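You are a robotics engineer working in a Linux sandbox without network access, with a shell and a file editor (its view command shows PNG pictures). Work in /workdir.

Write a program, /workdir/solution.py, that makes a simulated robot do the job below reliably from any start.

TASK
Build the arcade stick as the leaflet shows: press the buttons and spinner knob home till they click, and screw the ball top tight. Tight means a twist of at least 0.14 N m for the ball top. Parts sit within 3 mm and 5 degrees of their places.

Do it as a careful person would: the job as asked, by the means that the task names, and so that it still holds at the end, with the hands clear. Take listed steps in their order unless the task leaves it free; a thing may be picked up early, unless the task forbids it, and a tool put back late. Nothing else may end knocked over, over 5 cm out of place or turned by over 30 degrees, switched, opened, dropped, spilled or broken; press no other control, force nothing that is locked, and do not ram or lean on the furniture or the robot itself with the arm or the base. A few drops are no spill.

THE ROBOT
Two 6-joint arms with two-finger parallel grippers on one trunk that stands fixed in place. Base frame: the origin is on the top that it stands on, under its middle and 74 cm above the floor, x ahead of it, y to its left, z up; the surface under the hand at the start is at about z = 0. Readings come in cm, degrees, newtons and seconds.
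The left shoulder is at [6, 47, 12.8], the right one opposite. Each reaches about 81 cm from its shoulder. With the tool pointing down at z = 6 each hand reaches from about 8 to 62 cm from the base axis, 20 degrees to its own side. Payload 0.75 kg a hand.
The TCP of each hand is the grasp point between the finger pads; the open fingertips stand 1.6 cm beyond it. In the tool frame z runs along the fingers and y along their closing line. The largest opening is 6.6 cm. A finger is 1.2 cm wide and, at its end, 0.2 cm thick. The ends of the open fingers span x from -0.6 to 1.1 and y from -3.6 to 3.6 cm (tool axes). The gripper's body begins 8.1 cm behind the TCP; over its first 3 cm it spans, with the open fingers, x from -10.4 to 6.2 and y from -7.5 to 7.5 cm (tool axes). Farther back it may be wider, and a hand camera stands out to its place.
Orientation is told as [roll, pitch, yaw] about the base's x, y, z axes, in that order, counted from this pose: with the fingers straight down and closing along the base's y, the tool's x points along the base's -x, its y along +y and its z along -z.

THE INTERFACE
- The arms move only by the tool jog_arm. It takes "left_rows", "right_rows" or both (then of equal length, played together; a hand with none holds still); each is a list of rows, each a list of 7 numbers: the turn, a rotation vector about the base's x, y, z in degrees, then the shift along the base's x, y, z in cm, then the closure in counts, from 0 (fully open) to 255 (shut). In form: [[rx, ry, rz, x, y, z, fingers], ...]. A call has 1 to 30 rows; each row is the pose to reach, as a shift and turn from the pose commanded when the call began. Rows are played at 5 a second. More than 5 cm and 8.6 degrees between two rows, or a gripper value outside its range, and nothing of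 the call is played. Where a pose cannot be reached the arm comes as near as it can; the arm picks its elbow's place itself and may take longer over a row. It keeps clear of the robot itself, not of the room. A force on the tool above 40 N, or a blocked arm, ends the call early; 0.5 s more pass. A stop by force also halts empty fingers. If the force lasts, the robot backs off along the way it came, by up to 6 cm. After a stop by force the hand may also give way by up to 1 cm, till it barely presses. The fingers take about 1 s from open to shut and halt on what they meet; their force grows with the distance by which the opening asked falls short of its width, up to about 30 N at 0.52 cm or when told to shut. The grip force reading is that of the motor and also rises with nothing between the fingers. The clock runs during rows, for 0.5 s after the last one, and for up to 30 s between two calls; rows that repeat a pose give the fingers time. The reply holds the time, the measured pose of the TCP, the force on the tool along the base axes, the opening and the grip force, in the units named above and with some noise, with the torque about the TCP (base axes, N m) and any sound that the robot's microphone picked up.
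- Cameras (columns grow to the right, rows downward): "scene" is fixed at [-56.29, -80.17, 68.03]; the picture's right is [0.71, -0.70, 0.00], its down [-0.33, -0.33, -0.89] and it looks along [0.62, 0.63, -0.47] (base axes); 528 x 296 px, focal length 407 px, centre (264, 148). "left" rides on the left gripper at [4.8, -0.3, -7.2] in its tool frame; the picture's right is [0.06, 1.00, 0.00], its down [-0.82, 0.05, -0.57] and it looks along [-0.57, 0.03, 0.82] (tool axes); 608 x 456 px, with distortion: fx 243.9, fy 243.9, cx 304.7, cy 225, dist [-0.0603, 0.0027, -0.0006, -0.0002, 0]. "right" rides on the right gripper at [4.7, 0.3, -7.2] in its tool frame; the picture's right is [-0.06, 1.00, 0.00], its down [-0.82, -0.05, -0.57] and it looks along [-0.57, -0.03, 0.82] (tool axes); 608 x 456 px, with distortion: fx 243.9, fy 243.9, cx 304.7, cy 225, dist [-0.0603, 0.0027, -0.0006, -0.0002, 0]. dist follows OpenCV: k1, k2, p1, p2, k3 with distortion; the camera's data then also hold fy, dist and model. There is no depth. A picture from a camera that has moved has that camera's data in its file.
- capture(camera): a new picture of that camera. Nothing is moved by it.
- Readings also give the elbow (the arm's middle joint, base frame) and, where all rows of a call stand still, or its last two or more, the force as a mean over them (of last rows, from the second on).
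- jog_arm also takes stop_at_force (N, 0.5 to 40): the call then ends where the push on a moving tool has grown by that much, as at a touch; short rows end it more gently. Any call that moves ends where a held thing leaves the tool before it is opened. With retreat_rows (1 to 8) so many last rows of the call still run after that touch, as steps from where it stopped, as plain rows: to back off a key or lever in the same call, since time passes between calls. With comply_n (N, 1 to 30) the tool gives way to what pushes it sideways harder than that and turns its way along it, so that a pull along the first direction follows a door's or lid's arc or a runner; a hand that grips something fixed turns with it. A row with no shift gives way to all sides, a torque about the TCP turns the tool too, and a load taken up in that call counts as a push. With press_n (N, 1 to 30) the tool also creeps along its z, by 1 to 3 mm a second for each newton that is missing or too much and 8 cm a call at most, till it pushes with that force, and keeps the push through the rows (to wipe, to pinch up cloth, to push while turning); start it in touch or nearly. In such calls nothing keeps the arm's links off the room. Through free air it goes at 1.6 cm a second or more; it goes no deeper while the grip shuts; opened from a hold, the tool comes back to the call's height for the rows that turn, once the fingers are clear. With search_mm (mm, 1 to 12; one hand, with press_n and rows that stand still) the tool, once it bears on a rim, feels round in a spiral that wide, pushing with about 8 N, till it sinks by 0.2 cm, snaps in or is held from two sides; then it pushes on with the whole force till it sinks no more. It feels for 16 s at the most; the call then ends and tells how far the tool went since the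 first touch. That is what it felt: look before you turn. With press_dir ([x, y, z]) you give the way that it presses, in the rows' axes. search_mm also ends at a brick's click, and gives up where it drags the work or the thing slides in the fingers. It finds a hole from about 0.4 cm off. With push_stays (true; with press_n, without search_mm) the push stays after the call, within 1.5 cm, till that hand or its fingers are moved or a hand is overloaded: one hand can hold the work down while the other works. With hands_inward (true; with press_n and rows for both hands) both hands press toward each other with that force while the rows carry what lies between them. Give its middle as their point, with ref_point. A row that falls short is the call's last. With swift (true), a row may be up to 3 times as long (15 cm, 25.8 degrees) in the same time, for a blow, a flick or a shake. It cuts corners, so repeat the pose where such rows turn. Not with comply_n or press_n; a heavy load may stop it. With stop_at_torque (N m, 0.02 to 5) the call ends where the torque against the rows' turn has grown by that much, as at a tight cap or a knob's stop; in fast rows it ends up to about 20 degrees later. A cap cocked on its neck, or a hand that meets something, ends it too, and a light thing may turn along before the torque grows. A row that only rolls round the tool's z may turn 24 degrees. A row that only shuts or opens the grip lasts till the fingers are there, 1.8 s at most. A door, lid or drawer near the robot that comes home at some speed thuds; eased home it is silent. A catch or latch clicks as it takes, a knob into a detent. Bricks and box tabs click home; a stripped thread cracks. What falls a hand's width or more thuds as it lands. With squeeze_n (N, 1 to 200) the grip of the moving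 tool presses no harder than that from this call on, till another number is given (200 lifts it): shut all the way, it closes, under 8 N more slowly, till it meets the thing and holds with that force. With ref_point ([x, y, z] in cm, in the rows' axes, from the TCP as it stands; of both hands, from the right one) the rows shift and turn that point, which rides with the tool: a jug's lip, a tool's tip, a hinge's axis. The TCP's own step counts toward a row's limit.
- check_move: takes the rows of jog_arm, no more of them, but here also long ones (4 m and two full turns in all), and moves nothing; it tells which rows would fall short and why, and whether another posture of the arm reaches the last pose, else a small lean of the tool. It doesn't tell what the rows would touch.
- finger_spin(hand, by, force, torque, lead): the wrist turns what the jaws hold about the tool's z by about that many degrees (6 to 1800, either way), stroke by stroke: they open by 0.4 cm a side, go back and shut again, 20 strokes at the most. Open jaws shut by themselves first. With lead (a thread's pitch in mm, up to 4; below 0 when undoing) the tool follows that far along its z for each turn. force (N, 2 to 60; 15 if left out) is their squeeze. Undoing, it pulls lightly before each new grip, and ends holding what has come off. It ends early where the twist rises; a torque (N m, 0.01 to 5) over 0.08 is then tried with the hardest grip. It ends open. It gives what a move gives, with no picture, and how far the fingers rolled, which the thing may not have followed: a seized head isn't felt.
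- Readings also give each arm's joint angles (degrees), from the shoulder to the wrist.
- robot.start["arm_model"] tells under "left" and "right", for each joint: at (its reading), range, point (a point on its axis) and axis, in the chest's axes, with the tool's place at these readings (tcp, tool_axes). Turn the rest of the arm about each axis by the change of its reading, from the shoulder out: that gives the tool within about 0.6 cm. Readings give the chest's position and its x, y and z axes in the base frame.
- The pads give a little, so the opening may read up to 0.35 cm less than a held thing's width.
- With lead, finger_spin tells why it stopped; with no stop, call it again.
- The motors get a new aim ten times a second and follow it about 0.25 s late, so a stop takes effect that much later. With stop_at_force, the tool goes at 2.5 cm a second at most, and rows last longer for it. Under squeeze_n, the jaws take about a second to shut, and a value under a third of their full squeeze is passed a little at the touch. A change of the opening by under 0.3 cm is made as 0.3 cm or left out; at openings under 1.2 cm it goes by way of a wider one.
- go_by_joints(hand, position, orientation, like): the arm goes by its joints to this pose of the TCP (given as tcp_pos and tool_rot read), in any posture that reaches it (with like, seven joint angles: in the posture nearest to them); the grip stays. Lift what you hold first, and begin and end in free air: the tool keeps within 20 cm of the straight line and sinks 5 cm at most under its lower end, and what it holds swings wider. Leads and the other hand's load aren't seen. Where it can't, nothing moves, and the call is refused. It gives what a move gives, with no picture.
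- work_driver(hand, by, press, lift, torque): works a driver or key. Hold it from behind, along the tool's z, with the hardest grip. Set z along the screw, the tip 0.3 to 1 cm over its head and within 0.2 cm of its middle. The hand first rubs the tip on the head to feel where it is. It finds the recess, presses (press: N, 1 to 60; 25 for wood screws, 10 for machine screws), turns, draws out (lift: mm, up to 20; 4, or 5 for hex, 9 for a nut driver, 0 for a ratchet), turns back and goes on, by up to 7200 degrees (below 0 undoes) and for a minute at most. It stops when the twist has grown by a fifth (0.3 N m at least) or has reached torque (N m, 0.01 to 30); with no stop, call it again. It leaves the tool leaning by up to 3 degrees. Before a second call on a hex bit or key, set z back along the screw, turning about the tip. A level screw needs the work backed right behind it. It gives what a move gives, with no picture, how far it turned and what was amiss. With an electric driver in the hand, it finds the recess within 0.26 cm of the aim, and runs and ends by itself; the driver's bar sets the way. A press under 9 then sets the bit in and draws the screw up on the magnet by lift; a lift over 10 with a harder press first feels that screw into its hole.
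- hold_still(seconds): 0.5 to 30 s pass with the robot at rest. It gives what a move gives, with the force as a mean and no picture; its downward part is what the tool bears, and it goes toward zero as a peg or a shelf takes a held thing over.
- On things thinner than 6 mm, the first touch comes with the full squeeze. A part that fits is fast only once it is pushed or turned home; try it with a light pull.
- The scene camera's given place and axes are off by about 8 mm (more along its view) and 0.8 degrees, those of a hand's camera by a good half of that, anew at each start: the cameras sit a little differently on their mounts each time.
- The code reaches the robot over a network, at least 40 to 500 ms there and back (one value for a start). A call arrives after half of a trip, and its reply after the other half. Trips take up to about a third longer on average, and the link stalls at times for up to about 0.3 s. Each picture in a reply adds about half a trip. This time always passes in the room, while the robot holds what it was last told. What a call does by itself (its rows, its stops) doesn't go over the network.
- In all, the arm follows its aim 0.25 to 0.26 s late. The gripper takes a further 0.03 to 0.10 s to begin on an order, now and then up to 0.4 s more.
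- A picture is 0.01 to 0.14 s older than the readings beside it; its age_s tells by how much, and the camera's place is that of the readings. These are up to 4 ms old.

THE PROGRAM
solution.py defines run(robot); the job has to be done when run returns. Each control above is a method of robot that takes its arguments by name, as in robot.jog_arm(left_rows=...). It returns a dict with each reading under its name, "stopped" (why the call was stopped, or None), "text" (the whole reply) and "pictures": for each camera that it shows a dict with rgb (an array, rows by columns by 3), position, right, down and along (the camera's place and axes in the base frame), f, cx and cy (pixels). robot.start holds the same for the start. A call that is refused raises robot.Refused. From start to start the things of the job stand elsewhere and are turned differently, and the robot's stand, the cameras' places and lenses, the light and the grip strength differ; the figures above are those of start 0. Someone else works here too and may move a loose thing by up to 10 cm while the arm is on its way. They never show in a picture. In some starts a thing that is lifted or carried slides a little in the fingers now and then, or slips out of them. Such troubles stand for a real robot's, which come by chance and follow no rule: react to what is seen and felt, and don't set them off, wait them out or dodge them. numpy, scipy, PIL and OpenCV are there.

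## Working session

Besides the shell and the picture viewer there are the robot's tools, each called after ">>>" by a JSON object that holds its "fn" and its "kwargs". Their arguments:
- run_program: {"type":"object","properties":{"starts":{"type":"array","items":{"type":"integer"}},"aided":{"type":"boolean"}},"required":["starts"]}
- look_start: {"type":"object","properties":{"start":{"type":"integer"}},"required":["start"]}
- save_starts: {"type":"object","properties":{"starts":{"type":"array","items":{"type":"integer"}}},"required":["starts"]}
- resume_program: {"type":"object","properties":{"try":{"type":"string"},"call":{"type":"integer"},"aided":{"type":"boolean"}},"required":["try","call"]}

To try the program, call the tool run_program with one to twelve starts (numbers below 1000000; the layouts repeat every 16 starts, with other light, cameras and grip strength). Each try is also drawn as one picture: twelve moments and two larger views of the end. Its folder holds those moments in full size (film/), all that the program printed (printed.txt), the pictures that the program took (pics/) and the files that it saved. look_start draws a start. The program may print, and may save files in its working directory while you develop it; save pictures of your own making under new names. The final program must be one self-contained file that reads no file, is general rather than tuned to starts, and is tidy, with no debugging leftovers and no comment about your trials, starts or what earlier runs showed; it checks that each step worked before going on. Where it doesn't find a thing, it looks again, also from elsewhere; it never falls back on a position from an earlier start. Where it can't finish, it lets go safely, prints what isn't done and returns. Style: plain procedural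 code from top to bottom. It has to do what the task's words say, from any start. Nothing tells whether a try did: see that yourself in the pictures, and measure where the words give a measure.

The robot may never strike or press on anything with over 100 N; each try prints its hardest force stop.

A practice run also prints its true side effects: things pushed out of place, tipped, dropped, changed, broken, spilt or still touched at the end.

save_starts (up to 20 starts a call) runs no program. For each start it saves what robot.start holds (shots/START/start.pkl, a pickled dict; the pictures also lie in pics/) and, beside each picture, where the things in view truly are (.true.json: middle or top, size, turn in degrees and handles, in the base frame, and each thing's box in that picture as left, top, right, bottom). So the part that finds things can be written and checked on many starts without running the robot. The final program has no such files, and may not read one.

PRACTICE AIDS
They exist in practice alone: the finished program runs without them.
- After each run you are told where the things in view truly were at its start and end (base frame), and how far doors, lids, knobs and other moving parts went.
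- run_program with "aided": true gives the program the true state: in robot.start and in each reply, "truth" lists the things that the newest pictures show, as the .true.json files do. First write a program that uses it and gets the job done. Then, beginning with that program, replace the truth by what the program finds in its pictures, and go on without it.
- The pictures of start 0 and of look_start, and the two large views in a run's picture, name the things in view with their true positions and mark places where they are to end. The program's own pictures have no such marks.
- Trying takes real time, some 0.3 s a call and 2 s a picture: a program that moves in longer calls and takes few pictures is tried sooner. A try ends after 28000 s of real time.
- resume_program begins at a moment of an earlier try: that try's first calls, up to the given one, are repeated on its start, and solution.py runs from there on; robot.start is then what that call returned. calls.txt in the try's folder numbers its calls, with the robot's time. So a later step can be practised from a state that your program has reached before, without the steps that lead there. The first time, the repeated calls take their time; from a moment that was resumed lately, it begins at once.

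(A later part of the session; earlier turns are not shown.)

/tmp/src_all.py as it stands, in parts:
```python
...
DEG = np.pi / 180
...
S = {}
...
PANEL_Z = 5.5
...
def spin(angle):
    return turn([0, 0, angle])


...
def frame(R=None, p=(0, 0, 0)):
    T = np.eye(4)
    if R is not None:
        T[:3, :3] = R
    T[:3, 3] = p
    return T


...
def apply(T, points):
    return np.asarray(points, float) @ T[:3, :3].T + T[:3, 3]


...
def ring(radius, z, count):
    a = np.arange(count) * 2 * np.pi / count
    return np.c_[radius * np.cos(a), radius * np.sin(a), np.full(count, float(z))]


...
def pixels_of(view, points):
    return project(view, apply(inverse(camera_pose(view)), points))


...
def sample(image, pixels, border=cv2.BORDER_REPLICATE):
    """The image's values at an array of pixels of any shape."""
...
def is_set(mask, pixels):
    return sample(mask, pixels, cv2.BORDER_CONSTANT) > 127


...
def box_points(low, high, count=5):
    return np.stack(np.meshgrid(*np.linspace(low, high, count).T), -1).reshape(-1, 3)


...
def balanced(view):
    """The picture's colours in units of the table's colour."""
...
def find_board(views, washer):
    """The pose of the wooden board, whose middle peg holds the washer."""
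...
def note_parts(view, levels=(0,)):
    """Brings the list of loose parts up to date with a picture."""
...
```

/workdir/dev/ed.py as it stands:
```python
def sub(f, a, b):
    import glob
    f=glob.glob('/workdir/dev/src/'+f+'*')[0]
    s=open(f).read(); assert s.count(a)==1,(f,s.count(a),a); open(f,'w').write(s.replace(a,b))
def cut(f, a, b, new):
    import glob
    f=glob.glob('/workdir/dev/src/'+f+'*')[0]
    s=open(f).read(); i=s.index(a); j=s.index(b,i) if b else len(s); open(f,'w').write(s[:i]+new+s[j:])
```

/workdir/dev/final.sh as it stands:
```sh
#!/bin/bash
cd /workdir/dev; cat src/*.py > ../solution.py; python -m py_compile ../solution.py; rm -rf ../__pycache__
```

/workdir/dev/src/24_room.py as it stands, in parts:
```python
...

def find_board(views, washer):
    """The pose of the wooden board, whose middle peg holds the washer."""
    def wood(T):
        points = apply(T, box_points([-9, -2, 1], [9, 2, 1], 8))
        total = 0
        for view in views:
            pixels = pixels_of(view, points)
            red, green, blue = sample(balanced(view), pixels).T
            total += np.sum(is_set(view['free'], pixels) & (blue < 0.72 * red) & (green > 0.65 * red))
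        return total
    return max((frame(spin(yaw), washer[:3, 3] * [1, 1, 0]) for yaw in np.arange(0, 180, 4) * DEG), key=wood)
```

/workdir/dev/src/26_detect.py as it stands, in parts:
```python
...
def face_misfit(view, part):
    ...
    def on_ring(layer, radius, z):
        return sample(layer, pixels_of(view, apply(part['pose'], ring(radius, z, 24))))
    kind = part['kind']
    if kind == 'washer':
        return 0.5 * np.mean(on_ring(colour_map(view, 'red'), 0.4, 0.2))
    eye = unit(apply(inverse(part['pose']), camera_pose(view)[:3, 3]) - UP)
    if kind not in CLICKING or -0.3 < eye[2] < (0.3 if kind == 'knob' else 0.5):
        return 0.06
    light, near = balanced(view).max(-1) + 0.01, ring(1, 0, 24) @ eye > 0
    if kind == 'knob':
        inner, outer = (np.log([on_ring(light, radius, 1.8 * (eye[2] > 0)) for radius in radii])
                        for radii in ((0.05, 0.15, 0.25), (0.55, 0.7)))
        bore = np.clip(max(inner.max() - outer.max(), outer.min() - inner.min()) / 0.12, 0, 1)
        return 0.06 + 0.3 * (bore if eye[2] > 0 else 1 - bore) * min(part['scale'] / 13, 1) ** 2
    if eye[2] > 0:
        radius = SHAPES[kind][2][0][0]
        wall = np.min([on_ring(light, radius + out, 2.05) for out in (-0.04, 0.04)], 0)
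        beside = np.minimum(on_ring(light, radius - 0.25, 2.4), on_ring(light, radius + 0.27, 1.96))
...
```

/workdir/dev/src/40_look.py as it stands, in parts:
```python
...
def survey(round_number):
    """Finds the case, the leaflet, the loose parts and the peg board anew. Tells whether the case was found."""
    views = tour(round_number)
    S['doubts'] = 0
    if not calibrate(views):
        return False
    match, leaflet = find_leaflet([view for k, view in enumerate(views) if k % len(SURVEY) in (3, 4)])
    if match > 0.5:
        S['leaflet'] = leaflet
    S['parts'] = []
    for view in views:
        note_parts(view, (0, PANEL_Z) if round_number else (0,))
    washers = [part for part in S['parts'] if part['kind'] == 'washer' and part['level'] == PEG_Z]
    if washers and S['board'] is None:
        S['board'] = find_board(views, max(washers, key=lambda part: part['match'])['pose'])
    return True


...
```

>>> {"fn": "run_program", "kwargs": {"starts": [80,81,82,83,84,85,86,87,88,89,90,91], "aided": true}}

```text
start 80: the program ran to its end; ended at 1442 s after 707 calls; force stops 0; side effects: none; picture: runs/029_start80/film.png
truly, at the start (base frame, cm): arcade stick case middle [29.8, 2.0, 4.6], turned -90.0 degrees; shaft sleeve middle [27.0, 23.0, 1.3], turned 143.0 degrees; dust washer middle [36.9, 33.2, 2.1], turned -113.0 degrees; large arcade button middle [35.9, -19.2, 1.2], turned -164.0 degrees; large arcade button middle [12.8, -3.4, 1.2], turned 25.0 degrees; large arcade button middle [52.4, -26.3, 1.2], turned 15.0 degrees; large arcade button middle [25.9, -18.9, 1.2], turned 171.0 degrees; large arcade button middle [4.1, -30.6, 1.2], turned -28.0 degrees; large arcade button middle [43.6, 7.7, 1.2], turned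 101.0 degrees; large arcade button middle [23.1, -32.0, 1.2], turned 27.0 degrees; large arcade button middle [38.1, -33.2, 1.2], turned 86.0 degrees; small arcade button middle [10.9, 29.5, 1.2], turned -159.0 degrees; small arcade button middle [26.7, 35.3, 1.2], turned -54.0 degrees; small arcade button middle [47.1, 31.3, 1.2], turned -7.0 degrees; small arcade button middle [12.0, 11.3, 1.2], turned -17.0 degrees; spinner knob middle [51.2, 43.3, 0.9], turned 29.0 degrees
truly, at the end (base frame, cm): arcade stick case middle [29.8, 2.0, 4.6], turned -90.0 degrees; shaft sleeve middle [28.6, 11.8, 6.9], turned -167.0 degrees; dust washer middle [28.7, 11.8, 5.7], turned -124.0 degrees; large arcade button middle [30.0, 2.8, 5.2], turned -163.0 degrees; large arcade button middle [26.1, 2.8, 5.2], turned -53.0 degrees; large arcade button middle [27.5, -4.5, 5.2], turned 138.0 degrees; large arcade button middle [27.5, -0.8, 5.2], turned -124.0 degrees; large arcade button middle [31.4, -4.5, 5.2], turned -71.0 degrees; large arcade button middle [31.4, -0.8, 5.2], turned 40.0 degrees; large arcade button middle [30.8, -8.2, 5.2], turned 37.0 degrees; large arcade button middle [26.9, -8.2, 5.2], turned 105.0 degrees; small arcade button middle [36.8, 2.8, 5.2], turned -140.0 degrees; small arcade button middle [36.8, -4.5, 5.2], turned -131.0 degrees; small arcade button middle [36.8, -0.8, 5.2], turned -58.0 degrees; small arcade button middle [36.8, -8.2, 5.2], turned -46.0 degrees; spinner knob middle [36.4, 12.4, 6.8], turned 18.0 degrees

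start 81: the program ran to its end; ended at 1480 s after 708 calls; force stops 0; side effects: none; picture: runs/029_start81/film.png
truly, at the start (base frame, cm): arcade stick case middle [34.8, -8.0, 4.6], turned -90.0 degrees; shaft sleeve middle [22.5, 37.8, 1.3], turned -54.0 degrees; dust washer middle [44.3, 22.3, 2.1], turned -92.0 degrees; large arcade button middle [37.6, -31.6, 1.2], turned 102.0 degrees; large arcade button middle [31.6, -30.5, 1.2], turned 148.0 degrees; large arcade button middle [29.9, -37.5, 1.2], turned -128.0 degrees; large arcade button middle [26.9, -44.2, 1.2], turned -157.0 degrees; large arcade button middle [12.9, -23.3, 1.2], turned -71.0 degrees; large arcade button middle [44.4, -40.2, 1.2], turned 169.0 degrees; large arcade button middle [58.7, -35.5, 1.2], turned 127.0 degrees; large arcade button middle [33.9, -44.7, 1.2], turned -174.0 degrees; small arcade button middle [18.1, -5.4, 1.2], turned -173.0 degrees; small arcade button middle [48.5, 3.4, 1.2], turned -158.0 degrees; small arcade button middle [28.8, 28.7, 1.2], turned 127.0 degrees; small arcade button middle [15.4, 2.6, 1.2], turned -80.0 degrees; spinner knob middle [13.4, 29.4, 0.9], turned 21.0 degrees
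truly, at the end (base frame, cm): arcade stick case middle [34.8, -8.0, 4.6], turned -90.0 degrees; dust washer middle [33.5, 1.8, 5.7], turned -90.0 degrees; large arcade button middle [35.0, -7.2, 5.2], turned 123.0 degrees; large arcade button middle [31.1, -7.2, 5.2], turned -110.0 degrees; large arcade button middle [36.4, -10.8, 5.2], turned -66.0 degrees; large arcade button middle [36.4, -14.5, 5.2], turned -98.0 degrees; large arcade button middle [32.5, -10.8, 5.2], turned 7.0 degrees; large arcade button middle [32.5, -14.5, 5.2], turned -149.0 degrees; large arcade button middle [35.8, -18.2, 5.2], turned -81.0 degrees; large arcade button middle [31.9, -18.2, 5.2], turned -129.0 degrees; small arcade button middle [41.8, -7.2, 5.2], turned 175.0 degrees; small arcade button middle [41.8, -10.8, 5.2], turned 139.0 degrees; small arcade button middle [41.8, -14.5, 5.2], turned 69.0 degrees; small arcade button middle [41.8, -18.2, 5.2], turned 144.0 degrees; spinner knob middle [41.4, 2.4, 6.8], turned 62.0 degrees; ball top middle [33.6, 1.8, 9.9], turned 16.0 degrees

start 82: the program ran to its end; ended at 1843 s after 786 calls; force stops 0; side effects: none; picture: runs/029_start82/film.png
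truly, at the start (base frame, cm): arcade stick case middle [32.4, -4.7, 4.6], turned -92.0 degrees; shaft sleeve middle [29.0, 29.5, 1.3], turned 131.0 degrees; dust washer middle [37.8, 27.0, 2.1], turned -90.0 degrees; large arcade button middle [29.0, -27.9, 1.2], turned -169.0 degrees; large arcade button middle [43.6, -31.8, 1.2], turned 168.0 degrees; large arcade button middle [16.7, -15.2, 1.2], turned -69.0 degrees; large arcade button middle [15.4, -1.3, 1.2], turned -21.0 degrees; large arcade button middle [6.4, -23.2, 1.2], turned 112.0 degrees; large arcade button middle [10.0, -30.6, 1.2], turned -168.0 degrees; large arcade button middle [17.6, -37.5, 1.2], turned -95.0 degrees; large arcade button middle [23.6, -46.1, 1.2], turned -35.0 degrees; small arcade button middle [23.2, 21.6, 1.2], turned -122.0 degrees; small arcade button middle [8.7, 3.4, 1.2], turned -98.0 degrees; small arcade button middle [48.4, 37.8, 1.2], turned 111.0 degrees; small arcade button middle [14.7, 36.1, 1.2], turned 69.0 degrees; spinner knob middle [44.5, 29.6, 0.9], turned -42.0 degrees
truly, at the end (base frame, cm): arcade stick case middle [32.4, -4.7, 4.6], turned -92.0 degrees; dust washer middle [31.6, 5.1, 5.7], turned -88.0 degrees; large arcade button middle [32.6, -3.9, 5.2], turned -151.0 degrees; large arcade button middle [28.7, -3.7, 5.2], turned -62.0 degrees; large arcade button middle [33.9, -7.6, 5.2], turned 2.0 degrees; large arcade button middle [30.0, -7.4, 5.2], turned 39.0 degrees; large arcade button middle [33.7, -11.2, 5.2], turned 92.0 degrees; large arcade button middle [29.8, -11.1, 5.2], turned 152.0 degrees; large arcade button middle [33.0, -14.9, 5.2], turned -95.0 degrees; large arcade button middle [29.1, -14.8, 5.2], turned -8.0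 degrees; small arcade button middle [39.4, -4.2, 5.2], turned -162.0 degrees; small arcade button middle [39.3, -7.8, 5.2], turned -85.0 degrees; small arcade button middle [39.1, -11.5, 5.2], turned 22.0 degrees; small arcade button middle [39.0, -15.2, 5.2], turned 11.0 degrees; spinner knob middle [39.4, 5.4, 6.8], turned -41.0 degrees; ball top middle [31.6, 5.2, 9.9], turned 36.0 degrees

start 83: the program ran to its end; ended at 1412 s after 658 calls; force stops 0; side effects: none; picture: runs/029_start83/film.png
truly, at the start (base frame, cm): arcade stick case middle [19.8, 7.0, 4.6], turned -90.0 degrees; shaft sleeve middle [-0.2, 28.3, 1.3], turned -97.0 degrees; dust washer middle [28.9, 35.4, 2.1], turned -96.0 degrees; large arcade button middle [7.8, -29.5, 1.2], turned 14.0 degrees; large arcade button middle [34.7, -24.7, 1.2], turned -149.0 degrees; large arcade button middle [29.5, -32.7, 1.2], turned -56.0 degrees; large arcade button middle [13.5, -21.7, 1.2], turned 144.0 degrees; large arcade button middle [22.2, -32.7, 1.2], turned -138.0 degrees; large arcade button middle [17.3, -15.2, 1.2], turned -24.0 degrees; large arcade button middle [32.7, -14.6, 1.2], turned 58.0 degrees; large arcade button middle [5.0, -8.5, 1.2], turned -5.0 degrees; small arcade button middle [-5.7, 25.7, 1.2], turned 120.0 degrees; small arcade button middle [21.1, 34.8, 1.2], turned 11.0 degrees; small arcade button middle [42.8, 38.4, 1.2], turned 43.0 degrees; spinner knob middle [5.3, 21.1, 0.9], turned 179.0 degrees; ball top middle [11.4, 31.6, 1.6], turned 38.0 degrees
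truly, at the end (base frame, cm): arcade stick case middle [19.8, 7.0, 4.6], turned -90.0 degrees; shaft sleeve middle [18.6, 16.8, 6.9], turned -17.0 degrees; dust washer middle [18.6, 16.8, 5.7], turned -96.0 degrees; large arcade button middle [16.9, -3.2, 5.2], turned -10.0 degrees; large arcade button middle [20.8, -3.2, 5.2], turned -140.0 degrees; large arcade button middle [21.4, 4.2, 5.2], turned -5.0 degrees; large arcade button middle [17.5, 4.2, 5.2], turned -176.0 degrees; large arcade button middle [21.4, 0.5, 5.2], turned -105.0 degrees; large arcade button middle [17.5, 0.5, 5.2], turned -52.0 degrees; large arcade button middle [16.1, 7.8, 5.2], turned 35.0 degrees; large arcade button middle [20.0, 7.8, 5.2], turned 48.0 degrees; small arcade button middle [26.8, 7.8, 5.2], turned 180.0 degrees; small arcade button middle [26.8, 4.2, 5.2], turned -13.0 degrees; small arcade button middle [26.8, 0.5, 5.2], turned -11.0 degrees; small arcade button middle [26.8, -3.2, 5.2], turned -84.0 degrees; spinner knob middle [26.4, 17.4, 6.8], turned -172.0 degrees

start 84: the program ran to its end; ended at 1813 s after 799 calls; force stops 0; side effects: none; picture: runs/029_start84/film.png
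truly, at the start (base frame, cm): arcade stick case middle [35.7, -13.3, 4.6], turned -91.0 degrees; shaft sleeve middle [37.5, 6.6, 1.3], turned -177.0 degrees; dust washer middle [43.2, 15.3, 2.1], turned -92.0 degrees; large arcade button middle [20.1, -41.7, 1.2], turned -161.0 degrees; large arcade button middle [32.3, -42.3, 1.2], turned 78.0 degrees; large arcade button middle [20.5, -30.8, 1.2], turned 26.0 degrees; large arcade button middle [21.3, -20.9, 1.2], turned -110.0 degrees; large arcade button middle [35.1, -49.8, 1.2], turned 29.0 degrees; large arcade button middle [20.6, -54.1, 1.2], turned -85.0 degrees; large arcade button middle [36.6, -35.9, 1.2], turned 106.0 degrees; large arcade button middle [52.5, -37.1, 1.2], turned -162.0 degrees; small arcade button middle [36.2, 15.3, 1.2], turned -16.0 degrees; small arcade button middle [39.9, 28.4, 1.2], turned -70.0 degrees; small arcade button middle [8.8, 4.1, 1.2], turned -164.0 degrees; small arcade button middle [16.3, 0.4, 1.2], turned -137.0 degrees; spinner knob middle [27.6, 34.8, 0.9], turned 162.0 degrees
truly, at the end (base frame, cm): arcade stick case middle [35.6, -13.4, 4.6], turned -90.0 degrees; shaft sleeve middle [34.5, -3.6, 6.9], turned 122.0 degrees; dust washer middle [34.6, -3.7, 5.7], turned -94.0 degrees; large arcade button middle [32.6, -23.6, 5.2], turned -139.0 degrees; large arcade button middle [36.5, -23.6, 5.2], turned 120.0 degrees; large arcade button middle [37.2, -16.3, 5.2], turned 46.0 degrees; large arcade button middle [33.3, -16.2, 5.2], turned 27.0 degrees; large arcade button middle [37.2, -20.0, 5.2], turned 98.0 degrees; large arcade button middle [33.3, -19.9, 5.2], turned -6.0 degrees; large arcade button middle [31.9, -12.6, 5.2], turned 135.0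 degrees; large arcade button middle [35.8, -12.6, 5.2], turned -120.0 degrees; small arcade button middle [42.5, -23.7, 5.2], turned 160.0 degrees; small arcade button middle [42.6, -20.0, 5.2], turned -140.0 degrees; small arcade button middle [42.6, -16.3, 5.2], turned 94.0 degrees; small arcade button middle [42.6, -12.7, 5.2], turned -177.0 degrees; spinner knob middle [42.3, -3.1, 6.8], turned 84.0 degrees

start 85: the program ran to its end; ended at 1575 s after 693 calls; force stops 0; side effects: none; picture: runs/029_start85/film.png
truly, at the start (base frame, cm): arcade stick case middle [34.8, 2.0, 4.6], turned -90.0 degrees; shaft sleeve middle [34.8, 30.8, 1.3], turned 157.0 degrees; dust washer middle [42.8, 32.0, 2.1], turned -90.0 degrees; large arcade button middle [34.4, -23.1, 1.2], turned 123.0 degrees; large arcade button middle [43.8, -43.7, 1.2], turned 21.0 degrees; large arcade button middle [51.0, -25.9, 1.2], turned 134.0 degrees; large arcade button middle [34.2, -32.6, 1.2], turned 160.0 degrees; large arcade button middle [19.5, -15.0, 1.2], turned -71.0 degrees; large arcade button middle [14.7, -32.2, 1.2], turned 129.0 degrees; large arcade button middle [23.8, -33.5, 1.2], turned -138.0 degrees; large arcade button middle [53.3, -17.6, 1.2], turned 89.0 degrees; small arcade button middle [12.7, 23.2, 1.2], turned 27.0 degrees; small arcade button middle [20.6, 26.8, 1.2], turned 172.0 degrees; small arcade button middle [16.5, 2.1, 1.2], turned -171.0 degrees; small arcade button middle [35.9, 24.1, 1.2], turned 16.0 degrees; spinner knob middle [28.5, 38.4, 0.9], turned -61.0 degrees
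truly, at the end (base frame, cm): arcade stick case middle [34.7, 2.0, 4.6], turned -90.0 degrees; shaft sleeve middle [33.5, 11.7, 6.9], turned 162.0 degrees; dust washer middle [33.5, 11.7, 5.7], turned -70.0 degrees; large arcade button middle [34.9, 2.8, 5.2], turned 141.0 degrees; large arcade button middle [35.7, -8.2, 5.2], turned 62.0 degrees; large arcade button middle [36.3, -0.8, 5.2], turned -167.0 degrees; large arcade button middle [36.3, -4.5, 5.2], turned -172.0 degrees; large arcade button middle [32.4, -0.8, 5.2], turned 32.0 degrees; large arcade button middle [32.4, -4.5, 5.2], turned 118.0 degrees; large arcade button middle [31.0, 2.8, 5.2], turned -140.0 degrees; large arcade button middle [31.8, -8.2, 5.2], turned 99.0 degrees; small arcade button middle [41.7, -8.2, 5.2], turned -6.0 degrees; small arcade button middle [41.7, -4.5, 5.2], turned 121.0 degrees; small arcade button middle [41.7, -0.8, 5.2], turned 169.0 degrees; small arcade button middle [41.7, 2.8, 5.2], turned 7.0 degrees; spinner knob middle [41.3, 12.4, 6.8], turned -52.0 degrees

start 86: the program ran to its end; ended at 1415 s after 679 calls; force stops 0; side effects: none; picture: runs/029_start86/film.png
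truly, at the start (base frame, cm): arcade stick case middle [27.6, -4.0, 4.6], turned -88.0 degrees; shaft sleeve middle [25.8, 15.5, 1.3], turned -120.0 degrees; dust washer middle [36.9, 30.8, 2.1], turned -100.0 degrees; large arcade button middle [28.4, -37.7, 1.2], turned -125.0 degrees; large arcade button middle [38.8, -24.2, 1.2], turned 7.0 degrees; large arcade button middle [4.6, -27.6, 1.2], turned -72.0 degrees; large arcade button middle [28.9, -44.3, 1.2], turned -28.0 degrees; large arcade button middle [11.2, -23.5, 1.2], turned 30.0 degrees; large arcade button middle [31.4, -27.5, 1.2], turned 89.0 degrees; large arcade button middle [19.6, -25.7, 1.2], turned 58.0 degrees; large arcade button middle [14.4, -34.3, 1.2], turned 67.0 degrees; small arcade button middle [1.3, 32.1, 1.2], turned 61.0 degrees; small arcade button middle [29.4, 21.8, 1.2], turned 3.0 degrees; small arcade button middle [28.1, 30.3, 1.2], turned 136.0 degrees; spinner knob middle [10.5, 23.7, 0.9], turned -109.0 degrees; ball top middle [6.6, 14.8, 1.6], turned 180.0 degrees
truly, at the end (base frame, cm): arcade stick case middle [27.6, -4.0, 4.6], turned -88.0 degrees; shaft sleeve middle [26.0, 5.7, 6.9], turned -69.0 degrees; dust washer middle [26.0, 5.7, 5.7], turned -100.0 degrees; large arcade button middle [25.2, -14.3, 5.2], turned -105.0 degrees; large arcade button middle [23.9, -3.3, 5.2], turned 81.0 degrees; large arcade button middle [25.6, -10.6, 5.2], turned -118.0 degrees; large arcade button middle [29.5, -10.4, 5.2], turned 35.0 degrees; large arcade button middle [25.5, -6.9, 5.2], turned 97.0 degrees; large arcade button middle [29.4, -6.7, 5.2], turned 141.0 degrees; large arcade button middle [29.1, -14.1, 5.2], turned 60.0 degrees; large arcade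 button middle [27.8, -3.2, 5.2], turned 138.0 degrees; small arcade button middle [35.1, -13.9, 5.2], turned 60.0 degrees; small arcade button middle [34.9, -10.2, 5.2], turned -121.0 degrees; small arcade button middle [34.8, -6.5, 5.2], turned -28.0 degrees; small arcade button middle [34.6, -2.9, 5.2], turned 115.0 degrees; spinner knob middle [33.8, 6.7, 6.8], turned -40.0 degrees

start 87: the program did not end by itself; ended at 98 s after 44 calls; force stops 0; side effects: none; picture: runs/029_start87/film.png
truly, at the start (base frame, cm): arcade stick case middle [27.5, 9.7, 4.6], turned -90.0 degrees; shaft sleeve middle [34.3, 51.0, 1.3], turned 131.0 degrees; dust washer middle [40.4, 38.7, 2.1], turned -114.0 degrees; large arcade button middle [9.9, 13.5, 1.2], turned 107.0 degrees; large arcade button middle [12.4, -25.9, 1.2], turned -170.0 degrees; large arcade button middle [13.7, -15.5, 1.2], turned 101.0 degrees; large arcade button middle [33.3, -17.3, 1.2], turned -38.0 degrees; large arcade button middle [42.8, 22.8, 1.2], turned 73.0 degrees; large arcade button middle [19.0, -22.7, 1.2], turned 20.0 degrees; large arcade button middle [34.1, -27.8, 1.2], turned -130.0 degrees; large arcade button middle [16.3, -33.0, 1.2], turned 54.0 degrees; small arcade button middle [23.8, 43.2, 1.2], turned -71.0 degrees; small arcade button middle [27.5, 36.4, 1.2], turned 128.0 degrees; small arcade button middle [30.5, 47.4, 1.2], turned 178.0 degrees; small arcade button middle [43.4, 12.9, 1.2], turned 7.0 degrees; spinner knob middle [19.6, 30.1, 0.9], turned -128.0 degrees
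truly, at the end (base frame, cm): arcade stick case middle [27.5, 9.7, 4.6], turned -90.0 degrees; shaft sleeve middle [34.3, 51.0, 1.3], turned 131.0 degrees; dust washer middle [40.4, 38.7, 2.1], turned -114.0 degrees; large arcade button middle [9.9, 13.5, 1.2], turned 107.0 degrees; large arcade button middle [12.4, -25.9, 1.2], turned -170.0 degrees; large arcade button middle [13.7, -15.5, 1.2], turned 101.0 degrees; large arcade button middle [33.3, -17.3, 1.2], turned -38.0 degrees; large arcade button middle [42.8, 22.8, 1.2], turned 73.0 degrees; large arcade button middle [19.0, -22.7, 1.2], turned 20.0 degrees; large arcade button middle [34.1, -27.8, 1.2], turned -130.0 degrees; large arcade button middle [16.3, -33.0, 1.2], turned 54.0 degrees; small arcade button middle [23.8, 43.2, 1.2], turned -71.0 degrees; small arcade button middle [27.5, 36.4, 1.2], turned 128.0 degrees; small arcade button middle [30.5, 47.4, 1.2], turned 178.0 degrees; small arcade button middle [43.4, 12.9, 1.2], turned 7.0 degrees; spinner knob middle [19.6, 30.1, 0.9], turned -128.0 degrees

start 88: the program ran to its end; ended at 1665 s after 709 calls; force stops 0; side effects: none; picture: runs/029_start88/film.png
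truly, at the start (base frame, cm): arcade stick case middle [39.0, 8.6, 4.6], turned -90.0 degrees; shaft sleeve middle [20.6, 41.5, 1.3], turned 58.0 degrees; dust washer middle [42.8, 37.0, 2.1], turned -90.0 degrees; large arcade button middle [38.1, -17.9, 1.2], turned 143.0 degrees; large arcade button middle [49.3, -39.9, 1.2], turned 112.0 degrees; large arcade button middle [17.0, -10.2, 1.2], turned 77.0 degrees; large arcade button middle [21.7, -25.8, 1.2], turned 36.0 degrees; large arcade button middle [11.3, 8.1, 1.2], turned -117.0 degrees; large arcade button middle [25.0, -17.2, 1.2], turned -147.0 degrees; large arcade button middle [39.7, -30.5, 1.2], turned 103.0 degrees; large arcade button middle [51.4, -22.9, 1.2], turned -70.0 degrees; small arcade button middle [32.5, 41.0, 1.2], turned -144.0 degrees; small arcade button middle [22.6, 15.6, 1.2], turned 4.0 degrees; small arcade button middle [24.2, 26.4, 1.2], turned -79.0 degrees; small arcade button middle [45.6, 52.2, 1.2], turned 141.0 degrees; spinner knob middle [35.8, 31.5, 0.9], turned -169.0 degrees
truly, at the end (base frame, cm): arcade stick case middle [39.0, 8.6, 4.6], turned -90.0 degrees; shaft sleeve middle [37.8, 18.4, 6.9], turned 47.0 degrees; dust washer middle [37.8, 18.4, 5.7], turned -109.0 degrees; large arcade button middle [39.2, 9.4, 5.2], turned -154.0 degrees; large arcade button middle [40.0, -1.5, 5.2], turned 151.0 degrees; large arcade button middle [40.6, 5.9, 5.2], turned 107.0 degrees; large arcade button middle [40.6, 2.2, 5.2], turned 47.0 degrees; large arcade button middle [36.7, 5.8, 5.2], turned -77.0 degrees; large arcade button middle [36.7, 2.1, 5.2], turned -101.0 degrees; large arcade button middle [35.3, 9.4, 5.2], turned -156.0 degrees; large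 arcade button middle [36.1, -1.6, 5.2], turned -61.0 degrees; small arcade button middle [46.0, 9.5, 5.2], turned -170.0 degrees; small arcade button middle [46.0, 5.9, 5.2], turned -8.0 degrees; small arcade button middle [46.0, 2.2, 5.2], turned -94.0 degrees; small arcade button middle [46.0, -1.5, 5.2], turned 60.0 degrees; spinner knob middle [45.6, 19.1, 6.8], turned -172.0 degrees

start 89: the program did not end by itself; ended at 100 s after 44 calls; force stops 0; side effects: none; picture: runs/029_start89/film.png
truly, at the start (base frame, cm): arcade stick case middle [28.1, 3.1, 4.6], turned -165.0 degrees; shaft sleeve middle [35.7, 44.7, 1.3], turned -100.0 degrees; dust washer middle [43.1, 30.3, 2.1], turned -107.0 degrees; large arcade button middle [52.2, -37.7, 1.2], turned 106.0 degrees; large arcade button middle [25.9, -15.0, 1.2], turned 53.0 degrees; large arcade button middle [33.0, -23.1, 1.2], turned -11.0 degrees; large arcade button middle [51.6, -19.5, 1.2], turned 100.0 degrees; large arcade button middle [47.7, -26.6, 1.2], turned -8.0 degrees; large arcade button middle [17.0, -36.9, 1.2], turned 58.0 degrees; large arcade button middle [27.3, -27.8, 1.2], turned -61.0 degrees; small arcade button middle [24.2, 36.6, 1.2], turned 132.0 degrees; small arcade button middle [21.7, 28.8, 1.2], turned 149.0 degrees; small arcade button middle [33.6, 20.6, 1.2], turned -81.0 degrees; ball top middle [37.2, 49.8, 1.6], turned 174.0 degrees; leaflet middle [61.7, 9.8, 13.3], turned -84.0 degrees; peg board middle [43.1, 30.3, 1.2], turned -107.0 degrees
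truly, at the end (base frame, cm): arcade stick case middle [28.1, 3.1, 4.6], turned -165.0 degrees; shaft sleeve middle [35.7, 44.7, 1.3], turned -100.0 degrees; dust washer middle [43.1, 30.3, 2.1], turned -107.0 degrees; large arcade button middle [52.2, -37.7, 1.2], turned 106.0 degrees; large arcade button middle [25.9, -15.0, 1.2], turned 53.0 degrees; large arcade button middle [13.0, -26.2, 1.2], turned -33.0 degrees; large arcade button middle [33.0, -23.1, 1.2], turned -11.0 degrees; large arcade button middle [51.6, -19.5, 1.2], turned 100.0 degrees; large arcade button middle [47.7, -26.6, 1.2], turned -8.0 degrees; large arcade button middle [17.0, -36.9, 1.2], turned 58.0 degrees; large arcade button middle [27.3, -27.8, 1.2], turned -61.0 degrees; small arcade button middle [24.2, 36.6, 1.2], turned 132.0 degrees; small arcade button middle [21.1, 20.5, 1.2], turned 20.0 degrees; small arcade button middle [21.7, 28.8, 1.2], turned 149.0 degrees; spinner knob middle [17.3, 38.9, 0.9], turned -143.0 degrees; ball top middle [37.2, 49.8, 1.6], turned 174.0 degrees

start 90: the program ran to its end; ended at 1915 s after 848 calls; force stops 0; side effects: none; picture: runs/029_start90/film.png
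truly, at the start (base frame, cm): arcade stick case middle [23.7, 1.2, 4.6], turned 108.0 degrees; shaft sleeve middle [43.2, 26.0, 1.3], turned -133.0 degrees; dust washer middle [42.6, 41.7, 2.1], turned -97.0 degrees; large arcade button middle [21.8, -38.7, 1.2], turned -68.0 degrees; large arcade button middle [27.9, -24.2, 1.2], turned 1.0 degrees; large arcade button middle [54.7, -30.9, 1.2], turned 38.0 degrees; large arcade button middle [46.2, -20.8, 1.2], turned 68.0 degrees; large arcade button middle [45.0, 11.3, 1.2], turned 168.0 degrees; large arcade button middle [43.3, -5.8, 1.2], turned 159.0 degrees; large arcade button middle [35.6, -23.9, 1.2], turned -158.0 degrees; large arcade button middle [17.2, -22.9, 1.2], turned -71.0 degrees; small arcade button middle [31.8, 28.9, 1.2], turned 70.0 degrees; small arcade button middle [18.0, 30.1, 1.2], turned 69.0 degrees; small arcade button middle [57.8, 33.3, 1.2], turned -3.0 degrees; small arcade button middle [46.0, 21.1, 1.2], turned 156.0 degrees; spinner knob middle [26.7, 51.0, 0.9], turned 132.0 degrees
truly, at the end (base frame, cm): arcade stick case middle [23.5, 1.0, 4.6], turned 107.0 degrees; shaft sleeve middle [27.5, -8.0, 6.9], turned -175.0 degrees; dust washer middle [27.6, -8.1, 5.7], turned -157.0 degrees; large arcade button middle [23.4, 11.6, 5.2], turned -40.0 degrees; large arcade button middle [27.3, 1.3, 5.2], turned -12.0 degrees; large arcade button middle [23.9, 7.9, 5.2], turned 77.0 degrees; large arcade button middle [20.1, 6.8, 5.2], turned 137.0 degrees; large arcade button middle [24.9, 4.4, 5.2], turned -161.0 degrees; large arcade button middle [21.2, 3.3, 5.2], turned -144.0 degrees; large arcade button middle [19.6, 10.5, 5.2], turned -115.0 degrees; large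 arcade button middle [23.6, 0.2, 5.2], turned -74.0 degrees; small arcade button middle [17.1, -1.7, 5.2], turned 58.0 degrees; small arcade button middle [16.0, 1.7, 5.2], turned 32.0 degrees; small arcade button middle [15.0, 5.3, 5.2], turned -89.0 degrees; small arcade button middle [13.9, 8.8, 5.2], turned 87.0 degrees; spinner knob middle [20.2, -10.8, 6.8], turned 41.0 degrees

start 91: the program ran to its end; ended at 1569 s after 665 calls; force stops 0; side effects: none; picture: runs/029_start91/film.png
truly, at the start (base frame, cm): arcade stick case middle [29.8, -3.0, 4.6], turned -90.0 degrees; shaft sleeve middle [11.4, 17.1, 1.3], turned 79.0 degrees; dust washer middle [31.5, 28.7, 2.1], turned -85.0 degrees; large arcade button middle [46.7, -35.0, 1.2], turned 144.0 degrees; large arcade button middle [33.6, -51.3, 1.2], turned -82.0 degrees; large arcade button middle [25.5, -46.6, 1.2], turned -168.0 degrees; large arcade button middle [19.8, -37.5, 1.2], turned -101.0 degrees; large arcade button middle [28.5, -27.6, 1.2], turned -47.0 degrees; large arcade button middle [10.0, -32.5, 1.2], turned 107.0 degrees; large arcade button middle [38.2, -28.4, 1.2], turned -9.0 degrees; large arcade button middle [11.6, -15.0, 1.2], turned 151.0 degrees; small arcade button middle [17.6, 30.8, 1.2], turned 138.0 degrees; small arcade button middle [13.5, 5.6, 1.2], turned 108.0 degrees; small arcade button middle [14.5, 12.9, 1.2], turned -10.0 degrees; small arcade button middle [7.1, 11.8, 1.2], turned 166.0 degrees; spinner knob middle [38.2, 42.2, 0.9], turned -57.0 degrees
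truly, at the end (base frame, cm): arcade stick case middle [29.8, -3.0, 4.6], turned -90.0 degrees; shaft sleeve middle [28.6, 6.8, 6.9], turned 129.0 degrees; dust washer middle [28.5, 6.8, 5.7], turned -74.0 degrees; large arcade button middle [26.9, -13.2, 5.2], turned 165.0 degrees; large arcade button middle [30.8, -13.2, 5.2], turned -24.0 degrees; large arcade button middle [31.4, -5.8, 5.2], turned -88.0 degrees; large arcade button middle [31.4, -9.5, 5.2], turned -76.0 degrees; large arcade button middle [27.5, -5.8, 5.2], turned 67.0 degrees; large arcade button middle [27.5, -9.5, 5.2], turned -22.0 degrees; large arcade button middle [26.1, -2.2, 5.2], turned 112.0 degrees; large arcade button middle [30.0, -2.2, 5.2], turned 139.0 degrees; small arcade button middle [36.8, -13.2, 5.2], turned 79.0 degrees; small arcade button middle [36.8, -5.8, 5.2], turned 75.0 degrees; small arcade button middle [36.8, -9.5, 5.2], turned 52.0 degrees; small arcade button middle [36.8, -2.2, 5.2], turned -163.0 degrees; spinner knob middle [36.4, 7.4, 6.8], turned -56.0 degrees
```

```bash
cd /workdir/runs; for r in 029_start87 029_start89; do ls -la $r; cat $r/printed.txt | tail -20; tail -3 $r/calls.txt | cut -c1-200; cat $r/say.txt | cut -c1-150 | tail -22; done; df -h /workdir /tmp | tail -2; free -m
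```

```text
total 1340
drwxr-xr-x  4 agent agent    4096 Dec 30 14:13 .
drwxr-xr-x 84 agent agent    4096 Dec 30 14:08 ..
-rw-r--r--  1 agent agent     780 Jan  1  1970 calls.txt
drwxr-xr-x  2 agent agent    4096 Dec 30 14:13 film
-rw-r--r--  1 agent agent 1253284 Jan  1  1970 film.png
drwxr-xr-x  2 agent agent    4096 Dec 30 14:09 pics
-rw-r--r--  1 agent agent       0 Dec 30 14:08 printed.txt
-rw-r--r--  1 agent agent   97016 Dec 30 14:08 solution.py
42 93.3 s capture
43 97.6 s jog_arm
44 97.7 s capture
total 1296
drwxr-xr-x  4 agent agent    4096 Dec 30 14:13 .
drwxr-xr-x 84 agent agent    4096 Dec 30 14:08 ..
-rw-r--r--  1 agent agent     780 Jan  1  1970 calls.txt
drwxr-xr-x  2 agent agent    4096 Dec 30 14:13 film
-rw-r--r--  1 agent agent 1208060 Jan  1  1970 film.png
drwxr-xr-x  2 agent agent    4096 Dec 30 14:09 pics
-rw-r--r--  1 agent agent       0 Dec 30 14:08 printed.txt
-rw-r--r--  1 agent agent   97016 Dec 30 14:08 solution.py
42 95.1 s capture
43 99.5 s jog_arm
44 99.7 s capture
/dev/vda        252G  6.9G   75G   9% /
/dev/vda        252G  6.9G   75G   9% /
               total        used        free      shared  buff/cache   available
Mem:            3984         295        3771          13          83        3689
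Swap:              0           0           0cat: 029_start87/say.txt: No such file or directory
cat: 029_start89/say.txt: No such file or directory
```

```bash
cd /workdir/dev; ./sm 029 140 10
```

```text
## 029_start80 ok=16 surveys=1 pickfail=0 enterfail=0 turns=0
## 029_start81 ok=16 surveys=1 pickfail=1 enterfail=0 turns=0
47 pick_up FAIL 4.79 None (ball , [29.7, 16.4, 1.6], 0)
## 029_start82 ok=16 surveys=1 pickfail=2 enterfail=1 turns=1
202 pick_up FAIL 4.85 None (large, [12.0, -25.7, 1.2], 0)
 317 {} stop: the held thing left the tool; the commanded pose is now the measured one
317 travel FAIL right [ 29.15 -15.28 11.3 ] [ 23.55 -46.14 13.64]
317 enter FAIL 0
319 look_near (right, array([ 23.55, -46.14, 13.64]), red)
322 pick_up FAIL 4.8 None (ball , [6.6, 31.0, 1.6], 0)
322 plan_turn (right, tilt, -21, 49, side, 0.0, roll, -25, 131, array([ 42. , -34. , 0. , 0.08])) 6.4
## 029_start83 ok=16 surveys=1 pickfail=1 enterfail=1 turns=0
113 look_near (right, array([ 17.21, -15.47, 1.19]), yellow)
113 pick_up FAIL 6.6 None (large, [13.5, -21.7, 1.2], 0)
211 enter FAIL [-0.49 0.44 12.55]
## 029_start84 ok=16 surveys=1 pickfail=0 enterfail=0 turns=0
## 029_start85 ok=16 surveys=1 pickfail=2 enterfail=0 turns=0
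126 pick_up FAIL 4.83 None (large, [48.0, -39.8, 1.2], 0)
244 pick_up FAIL 4.83 None (large, [48.0, -39.8, 1.2], 0)
## 029_start86 ok=16 surveys=1 pickfail=2 enterfail=0 turns=0
47 pick_up FAIL 4.81 None (ball , [6.6, 14.8, 1.6], 0)
132 pick_up FAIL 4.81 None (large, [19.8, -31.5, 1.2], 0)
## 029_start87 ok= surveys= pickfail= enterfail= turns=
## 029_start88 ok=16 surveys=1 pickfail=1 enterfail=0 turns=0
126 pick_up FAIL 4.81 None (large, [14.7, 5.1, 1.2], 0)
## 029_start89 ok= surveys= pickfail= enterfail= turns=
## 029_start90 ok=16 surveys=1 pickfail=2 enterfail=0 turns=5
323 pick_up FAIL 4.84 None (ball , [32.5, 33.1, 1.7], 151)
607 plan_turn (left, tilt, -35, 35, side, 0.0, roll, 20, 11, array([44. , 14. , 0. , 0.14])) 2.2
639 plan_turn (left, tilt, 35, -35, side, 0.0, roll, -60, 7, array([36. , 24. , 0. , 0.04])) 3.9
641 pick_up FAIL 5.02 None (large, [23.4, 11.8, 5.2], 0)
641 plan_turn (left, tilt, -14, 42, side, 0.0, roll, 6, -112, array([38. , 22. , 0. , 0.03])) 2.7
673 plan_turn (left, tilt, -14, 49, side, 0.0, roll, -112, -88, array([46. , 22. , 0. , 0.38])) 6.4
707 plan_turn (left, tilt, -14, -28, side, 0.0, roll, 85, 6, array([38. , 24. , 0. , 0.04])) 0.8
## 029_start91 ok=16 surveys=1 pickfail=2 enterfail=0 turns=0
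416 pick_up FAIL 4.26 None (shaft, [11.4, 17.1, 1.3], 0)
418 pick_up FAIL 4.26 None (shaft, [11.4, 17.1, 1.3], 0)grep: /workdir/runs/029_start87/say.txt: No such file or directory
grep: /workdir/runs/029_start87/say.txt: No such file or directory
grep: /workdir/runs/029_start87/say.txt: No such file or directory
grep: /workdir/runs/029_start87/say.txt: No such file or directory
grep: /workdir/runs/029_start87/say.txt: No such file or directory
grep: /workdir/runs/029_start87/say.txt: No such file or directory
grep: /workdir/runs/029_start89/say.txt: No such file or directory
grep: /workdir/runs/029_start89/say.txt: No such file or directory
grep: /workdir/runs/029_start89/say.txt: No such file or directory
grep: /workdir/runs/029_start89/say.txt: No such file or directory
grep: /workdir/runs/029_start89/say.txt: No such file or directory
grep: /workdir/runs/029_start89/say.txt: No such file or directory
```

```bash
cd /workdir/dev; export OMP_NUM_THREADS=1; python - <<'E'
from ed import *
cut('24','def find_board(',None,'''def find_board(views, washer):
    """The pose of the wooden board, whose middle peg holds the washer."""
    poses = [frame(spin(yaw), washer[:3, 3] * [1, 1, 0]) for yaw in np.arange(0, 180, 4) * DEG]
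    points = np.array([apply(T, box_points([-9, -2, 1], [9, 2, 1], 8)) for T in poses])
    wood = 0
    for view in views:
        pixels = pixels_of(view, points)
        red, green, blue = np.moveaxis(sample(balanced(dict(view)), pixels), -1, 0)
        wood += np.sum(is_set(view['free'], pixels) & (blue < 0.72 * red) & (green > 0.65 * red), 1)
    return poses[np.argmax(wood)]


''')
sub('40','''        note_parts(view, (0, PANEL_Z) if round_number else (0,))
''','''        # Working on a copy frees the picture's derived layers afterwards.
        note_parts(dict(view), (0, PANEL_Z) if round_number else (0,))
''')
sub('26','''    light, near = balanced(view).max(-1) + 0.01, ring(1, 0, 24) @ eye > 0
''','''    light, near = np.max(cv2.split(balanced(view)), 0) + 0.01, ring(1, 0, 24) @ eye > 0
''')
E
cat >> t60.py <<'E'
print(S['board'][:2,:2], len(S['parts']))
E
python t60.py 029_start80 | cut -c1-130 | grep -v '^$' | sed -n '1,2p;$p'; grep -A17 survey /workdir/runs/029_start80/say.txt | head -18 | cut -c1-100
```

```text
rss before 213.58 129413 53423 11974 1 0 69236 0
cpu 23.216373208 rss 252.832 147846 55003 13510 1 0 71326 0
 [ 0.93  0.37]] 16
44 94s survey True [ 30.02   2.05 270.4 ] [50.12  1.47] [36.86 33.31] 
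    grey knob [51.1 43.4  0.9] L0 up1.00 m0.90 s7 v1.0 
    orange small [47.1 31.5  1.2] L0 up1.00 m0.88 s7 v1.0 
    orange small [26.6 35.4  1.3] L0 up1.00 m0.93 s7 v1.0 
    red large [26.4 28.3  1.2] L0 up1.00 m0.93 s7 v1.0 
    red washer [36.9 33.3  2.1] L2 up1.00 m1.00 s7 v1.0 
    red sleeve [27.  23.1  1.3] L0 up1.00 m0.84 s6 v1.0 
    white small [10.9 29.4  1.2] L0 up1.00 m1.20 s7 v1.0 
    yellow large [43.9  7.9  1.2] L0 up1.00 m0.89 s6 v1.0 
    red large [ 36.3 -19.1   1.2] L0 up1.00 m0.85 s6 v1.0 
    grey knob [12.  11.1  0.9] L0 up1.00 m0.83 s7 v1.0 
    green large [ 23.5 -32.    1.2] L0 up1.00 m0.81 s7 v0.3 
    green large [13.1 -3.5  1.2] L0 up1.00 m0.88 s6 v1.0 
    blue large [  4.5 -30.7   1.2] L0 up1.00 m0.91 s7 v0.9 
    red large [ 38.6 -33.1   1.2] L0 up1.00 m0.86 s7 v1.0 
    blue large [ 26.3 -18.8   1.2] L0 up1.00 m0.88 s7 v1.0 
    yellow large [ 53.  -26.    1.2] L0 up1.00 m0.96 s7 v1.0
44 94s choose ('large', 'red', ('far', 0)) red large [ 36.3 -19.1   1.2] L0 up1.00 m0.85 s6 v1.0
```

```bash
cd /workdir/dev; ./sy 029_start90 575 848 150 | grep -v 'press_n\|see_held\|finger_spin' | head -50; ./sy 029_start91 410 432 | head; ./sy 029_start85 120 130 | head -5
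```

```text
581 enter OK [2.57 0.22 0.13]
584 see_seated OK [0.06 0.01 0.97] (shaft, [27.8, -7.8, 6.9], 0)
584 do_step ===== OK (sleeve, red, sleeve)
584 choose (washer, red, washer) red washer [42. 41.7 1.9] L2 up1.00 m1.00 s13 v1.0
584 plan_carry (left, tilt, 14, 14, side, 0.0, roll, -2, -1, None) 2.4
593 pick_up OK 3.65 red washer [41.9 41.6 1.9] L2 up1.00 m1.00 s19 v1.0 (dust , [42.1, 41.8, 4.6], 1)
603 enter OK [0.75 0.26 0.31]
607 see_seated OK [0.1 0.08 0.95] (shaft, [27.8, -7.8, 6.9], 0)
607 do_step ===== OK (washer, red, washer)
607 choose (ball, red, ball) red ball [31.9 33. 1.6] L0 up1.00 m0.92 s18 v1.0
607 plan_turn (left, tilt, -35, 35, side, 0.0, roll, 20, 11, array([44. , 14. , 0. , 0.14])) 2.2
610 see_hole [ 0.5 -0.05 -0.86] 0.29
617 pick_up OK 3.25 red ball [31.7 33.1 1.7] L0 up-0.86 m0.94 s16 v1.0 (large, [23.4, 11.8, 5.2], 0)
621 see_hole [-0.01 -0.8 0.61] 0.81
623 see_hole [-0.01 -0.99 -0.16] 0.85
625 see_hole [-0.88 0.13 -0.45] 0.84
628 see_hole [-0.79 0.62 -0.03] 0.52
629 see_underside False [ 0.05 0.99 -0.1 ] lean 92 []
639 choose (ball, red, ball) red ball [38. 12. 1.7] L0 up0.35 m0.94 s6 v1.0
639 plan_turn (left, tilt, 35, -35, side, 0.0, roll, -60, 7, array([36. , 24. , 0. , 0.04])) 3.9
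641 see_hole [ 0.63 -0.54 -0.56] 0.21
641 pick_up FAIL 5.02 None (large, [23.4, 11.8, 5.2], 0)
641 choose (ball, red, ball) red ball [38.5 12.7 1.6] L0 up1.00 m0.93 s20 v1.0
641 plan_turn (left, tilt, -14, 42, side, 0.0, roll, 6, -112, array([38. , 22. , 0. , 0.03])) 2.7
643 see_hole [ 0.62 -0.57 -0.54] 0.45
651 pick_up OK 3.25 red ball [38.5 12.7 1.7] L0 up-0.54 m0.93 s17 v1.0 (large, [23.4, 11.8, 5.2], 0)
654 see_hole [ 0.01 -0.72 0.7 ] 0.79
656 see_hole [-0. -1. -0.05] 0.87
658 see_hole [-0.92 0.16 -0.35] 0.83
661 see_hole [ 0.6 0.62 -0.5 ] 0.6
662 see_underside True [-0.95 0.01 0.32] lean 120 []
673 choose (ball, red, ball) red ball [38. 22.1 1.7] L0 up0.40 m0.93 s6 v1.0
673 plan_turn (left, tilt, -14, 49, side, 0.0, roll, -112, -88, array([46. , 22. , 0. , 0.38])) 6.4
675 see_hole [-0.79 -0.46 0.4 ] 0.83
683 pick_up OK 3.25 red ball [37.9 22. 1.8] L0 up0.40 m0.87 s16 v1.0 (large, [23.4, 11.8, 5.2], 0)
687 see_hole [-0. 0.11 0.99] 0.83
689 see_hole [-0. -0.6 0.8] 0.86
691 see_hole [-0.76 0.35 0.55] 0.59
694 see_hole [0.62 0.75 0.24] 0.28
696 see_underside False [-0.91 -0.02 -0.42] lean 76 []
707 choose (ball, red, ball) red ball [37.9 12. 1.7] L0 up0.96 m0.87 s6 v1.0
707 plan_turn (left, tilt, -14, -28, side, 0.0, roll, 85, 6, array([38. , 24. , 0. , 0.04])) 0.8
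710 see_hole [-0.21 -0.16 0.96] 0.81
718 pick_up OK 3.26 red ball [38.3 12.3 1.8] L0 up0.96 m0.94 s16 v1.0 (large, [23.4, 11.8, 5.2], 0)
723 see_hole [0.05 0.96 0.27] 0.11
725 see_underside False [ 0.24 -0. -0.97] lean 75 []
735 choose (ball, red, ball) red ball [38. 12.1 1.6] L0 up1.00 m0.94 s6 v1.0
735 plan_carry (left, tilt, 14, 14, side, 0.0, roll, -22, -6, array([21.18, -5.01, 5.5 , 1.22])) 4.0
737 see_hole [0. 0. 1.] 0.8
745 pick_up OK 3.3 red ball [38. 12.2 1.6] L0 up1.00 m0.85 s18 v1.0 (large, [23.4, 11.8, 5.2], 0)
416 pick_up FAIL 4.26 None (shaft, [11.4, 17.1, 1.3], 0)
416 choose (small, orange, (back, 2)) orange small [14.9 13. 1.1] L0 up1.00 m0.90 s17 v1.0
416 plan_carry (left, tilt, 0, 0, side, 0.0, roll, 65, 2, array([12. , 4. , 0. , 0.03])) 2.7
418 pick_up FAIL 4.26 None (shaft, [11.4, 17.1, 1.3], 0)
418 choose (small, orange, (back, 2)) orange small [15.4 4.9 1.2] L0 up1.00 m0.80 s14 v0.4
418 plan_carry (right, tilt, 0, 0, side, 0.0, roll, -80, 9, None) 0.8
429 pick_up OK 2.55 orange small [15.4 4.9 1.1] L0 up1.00 m0.93 s18 v0.9 (small, [15.1, 4.4, 4.8], 2)
431 see_held ok [0.87 0.87] [ 0.25 -0.01 1.01] lean 3.4 (small, [37.0, -9.1, 10.7], 3)
126 pick_up FAIL 4.83 None (large, [48.0, -39.8, 1.2], 0)
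126 choose (large, green, (near, 0)) green large [ 23.7 -33.7 1.2] L0 up1.00 m0.73 s7 v0.4
126 plan_carry (right, tilt, 14, 14, side, 0.0, roll, 3, -23, None) 2.0
```

```bash
cd /workdir/dev; ./final.sh; python - <<'E'
import ast,re
s=open('/workdir/solution.py').read();t=ast.parse(s)
names=[n.name for n in t.body if isinstance(n,ast.FunctionDef)]+[x.id for n in t.body if isinstance(n,ast.Assign) for g in n.targets for x in ast.walk(g) if isinstance(x,ast.Name)]
print('unused',[n for n in names if len(re.findall(r'\b'+n+r'\b',s))<2], 'dups',[n for n in set(names) if names.count(n)>1])
for f in t.body:
    if isinstance(f,ast.FunctionDef):
        st={x.id for x in ast.walk(f) if isinstance(x,ast.Name) and isinstance(x.ctx,ast.Store)}|{a.arg for a in f.args.args}
        ld={x.id for x in ast.walk(f) if isinstance(x,ast.Name) and isinstance(x.ctx,ast.Load)}
        if st-ld-{'_'}: print(f.name,'unused locals',st-ld-{'_'})
        if st&set(names): print(f.name,'shadows',st&set(names))
print(sorted(set(re.findall(r"S\['([^']+)'\]",s))))
print(len(s.split('\n')), max(map(len,s.split('\n'))), re.findall(r'\n{4,}',s), 'truth' in s, 'open(' in s)
E
grep -n '#' ../solution.py | grep -v -- '-----' | sed -n '22,40p' | cut -c1-140
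```

```text
unused ['wrap'] dups []
turn shadows {'rotvec'}
find_edges shadows {'rise'}
call shadows {'line'}
['P', 'ball', 'ball axis', 'ball guess', 'board', 'busy', 'doubts', 'failed', 'fitted', 'grip', 'heard', 'held', 'knob', 'last_seen', 'leaflet', 'links', 'mount', 'parts', 'reply', 'robot', 'shoulder', 'table colour', 'upset', 'x']
1951 120 [] False False
117:# Screwing the ball top: the twist in N m, the thread's pitch in mm and one stroke in degrees.
1514:        # Working on a copy frees the picture's derived layers afterwards.
1723:        # A press drifts away from the shoulder, so the aim lies a little towards it.
```

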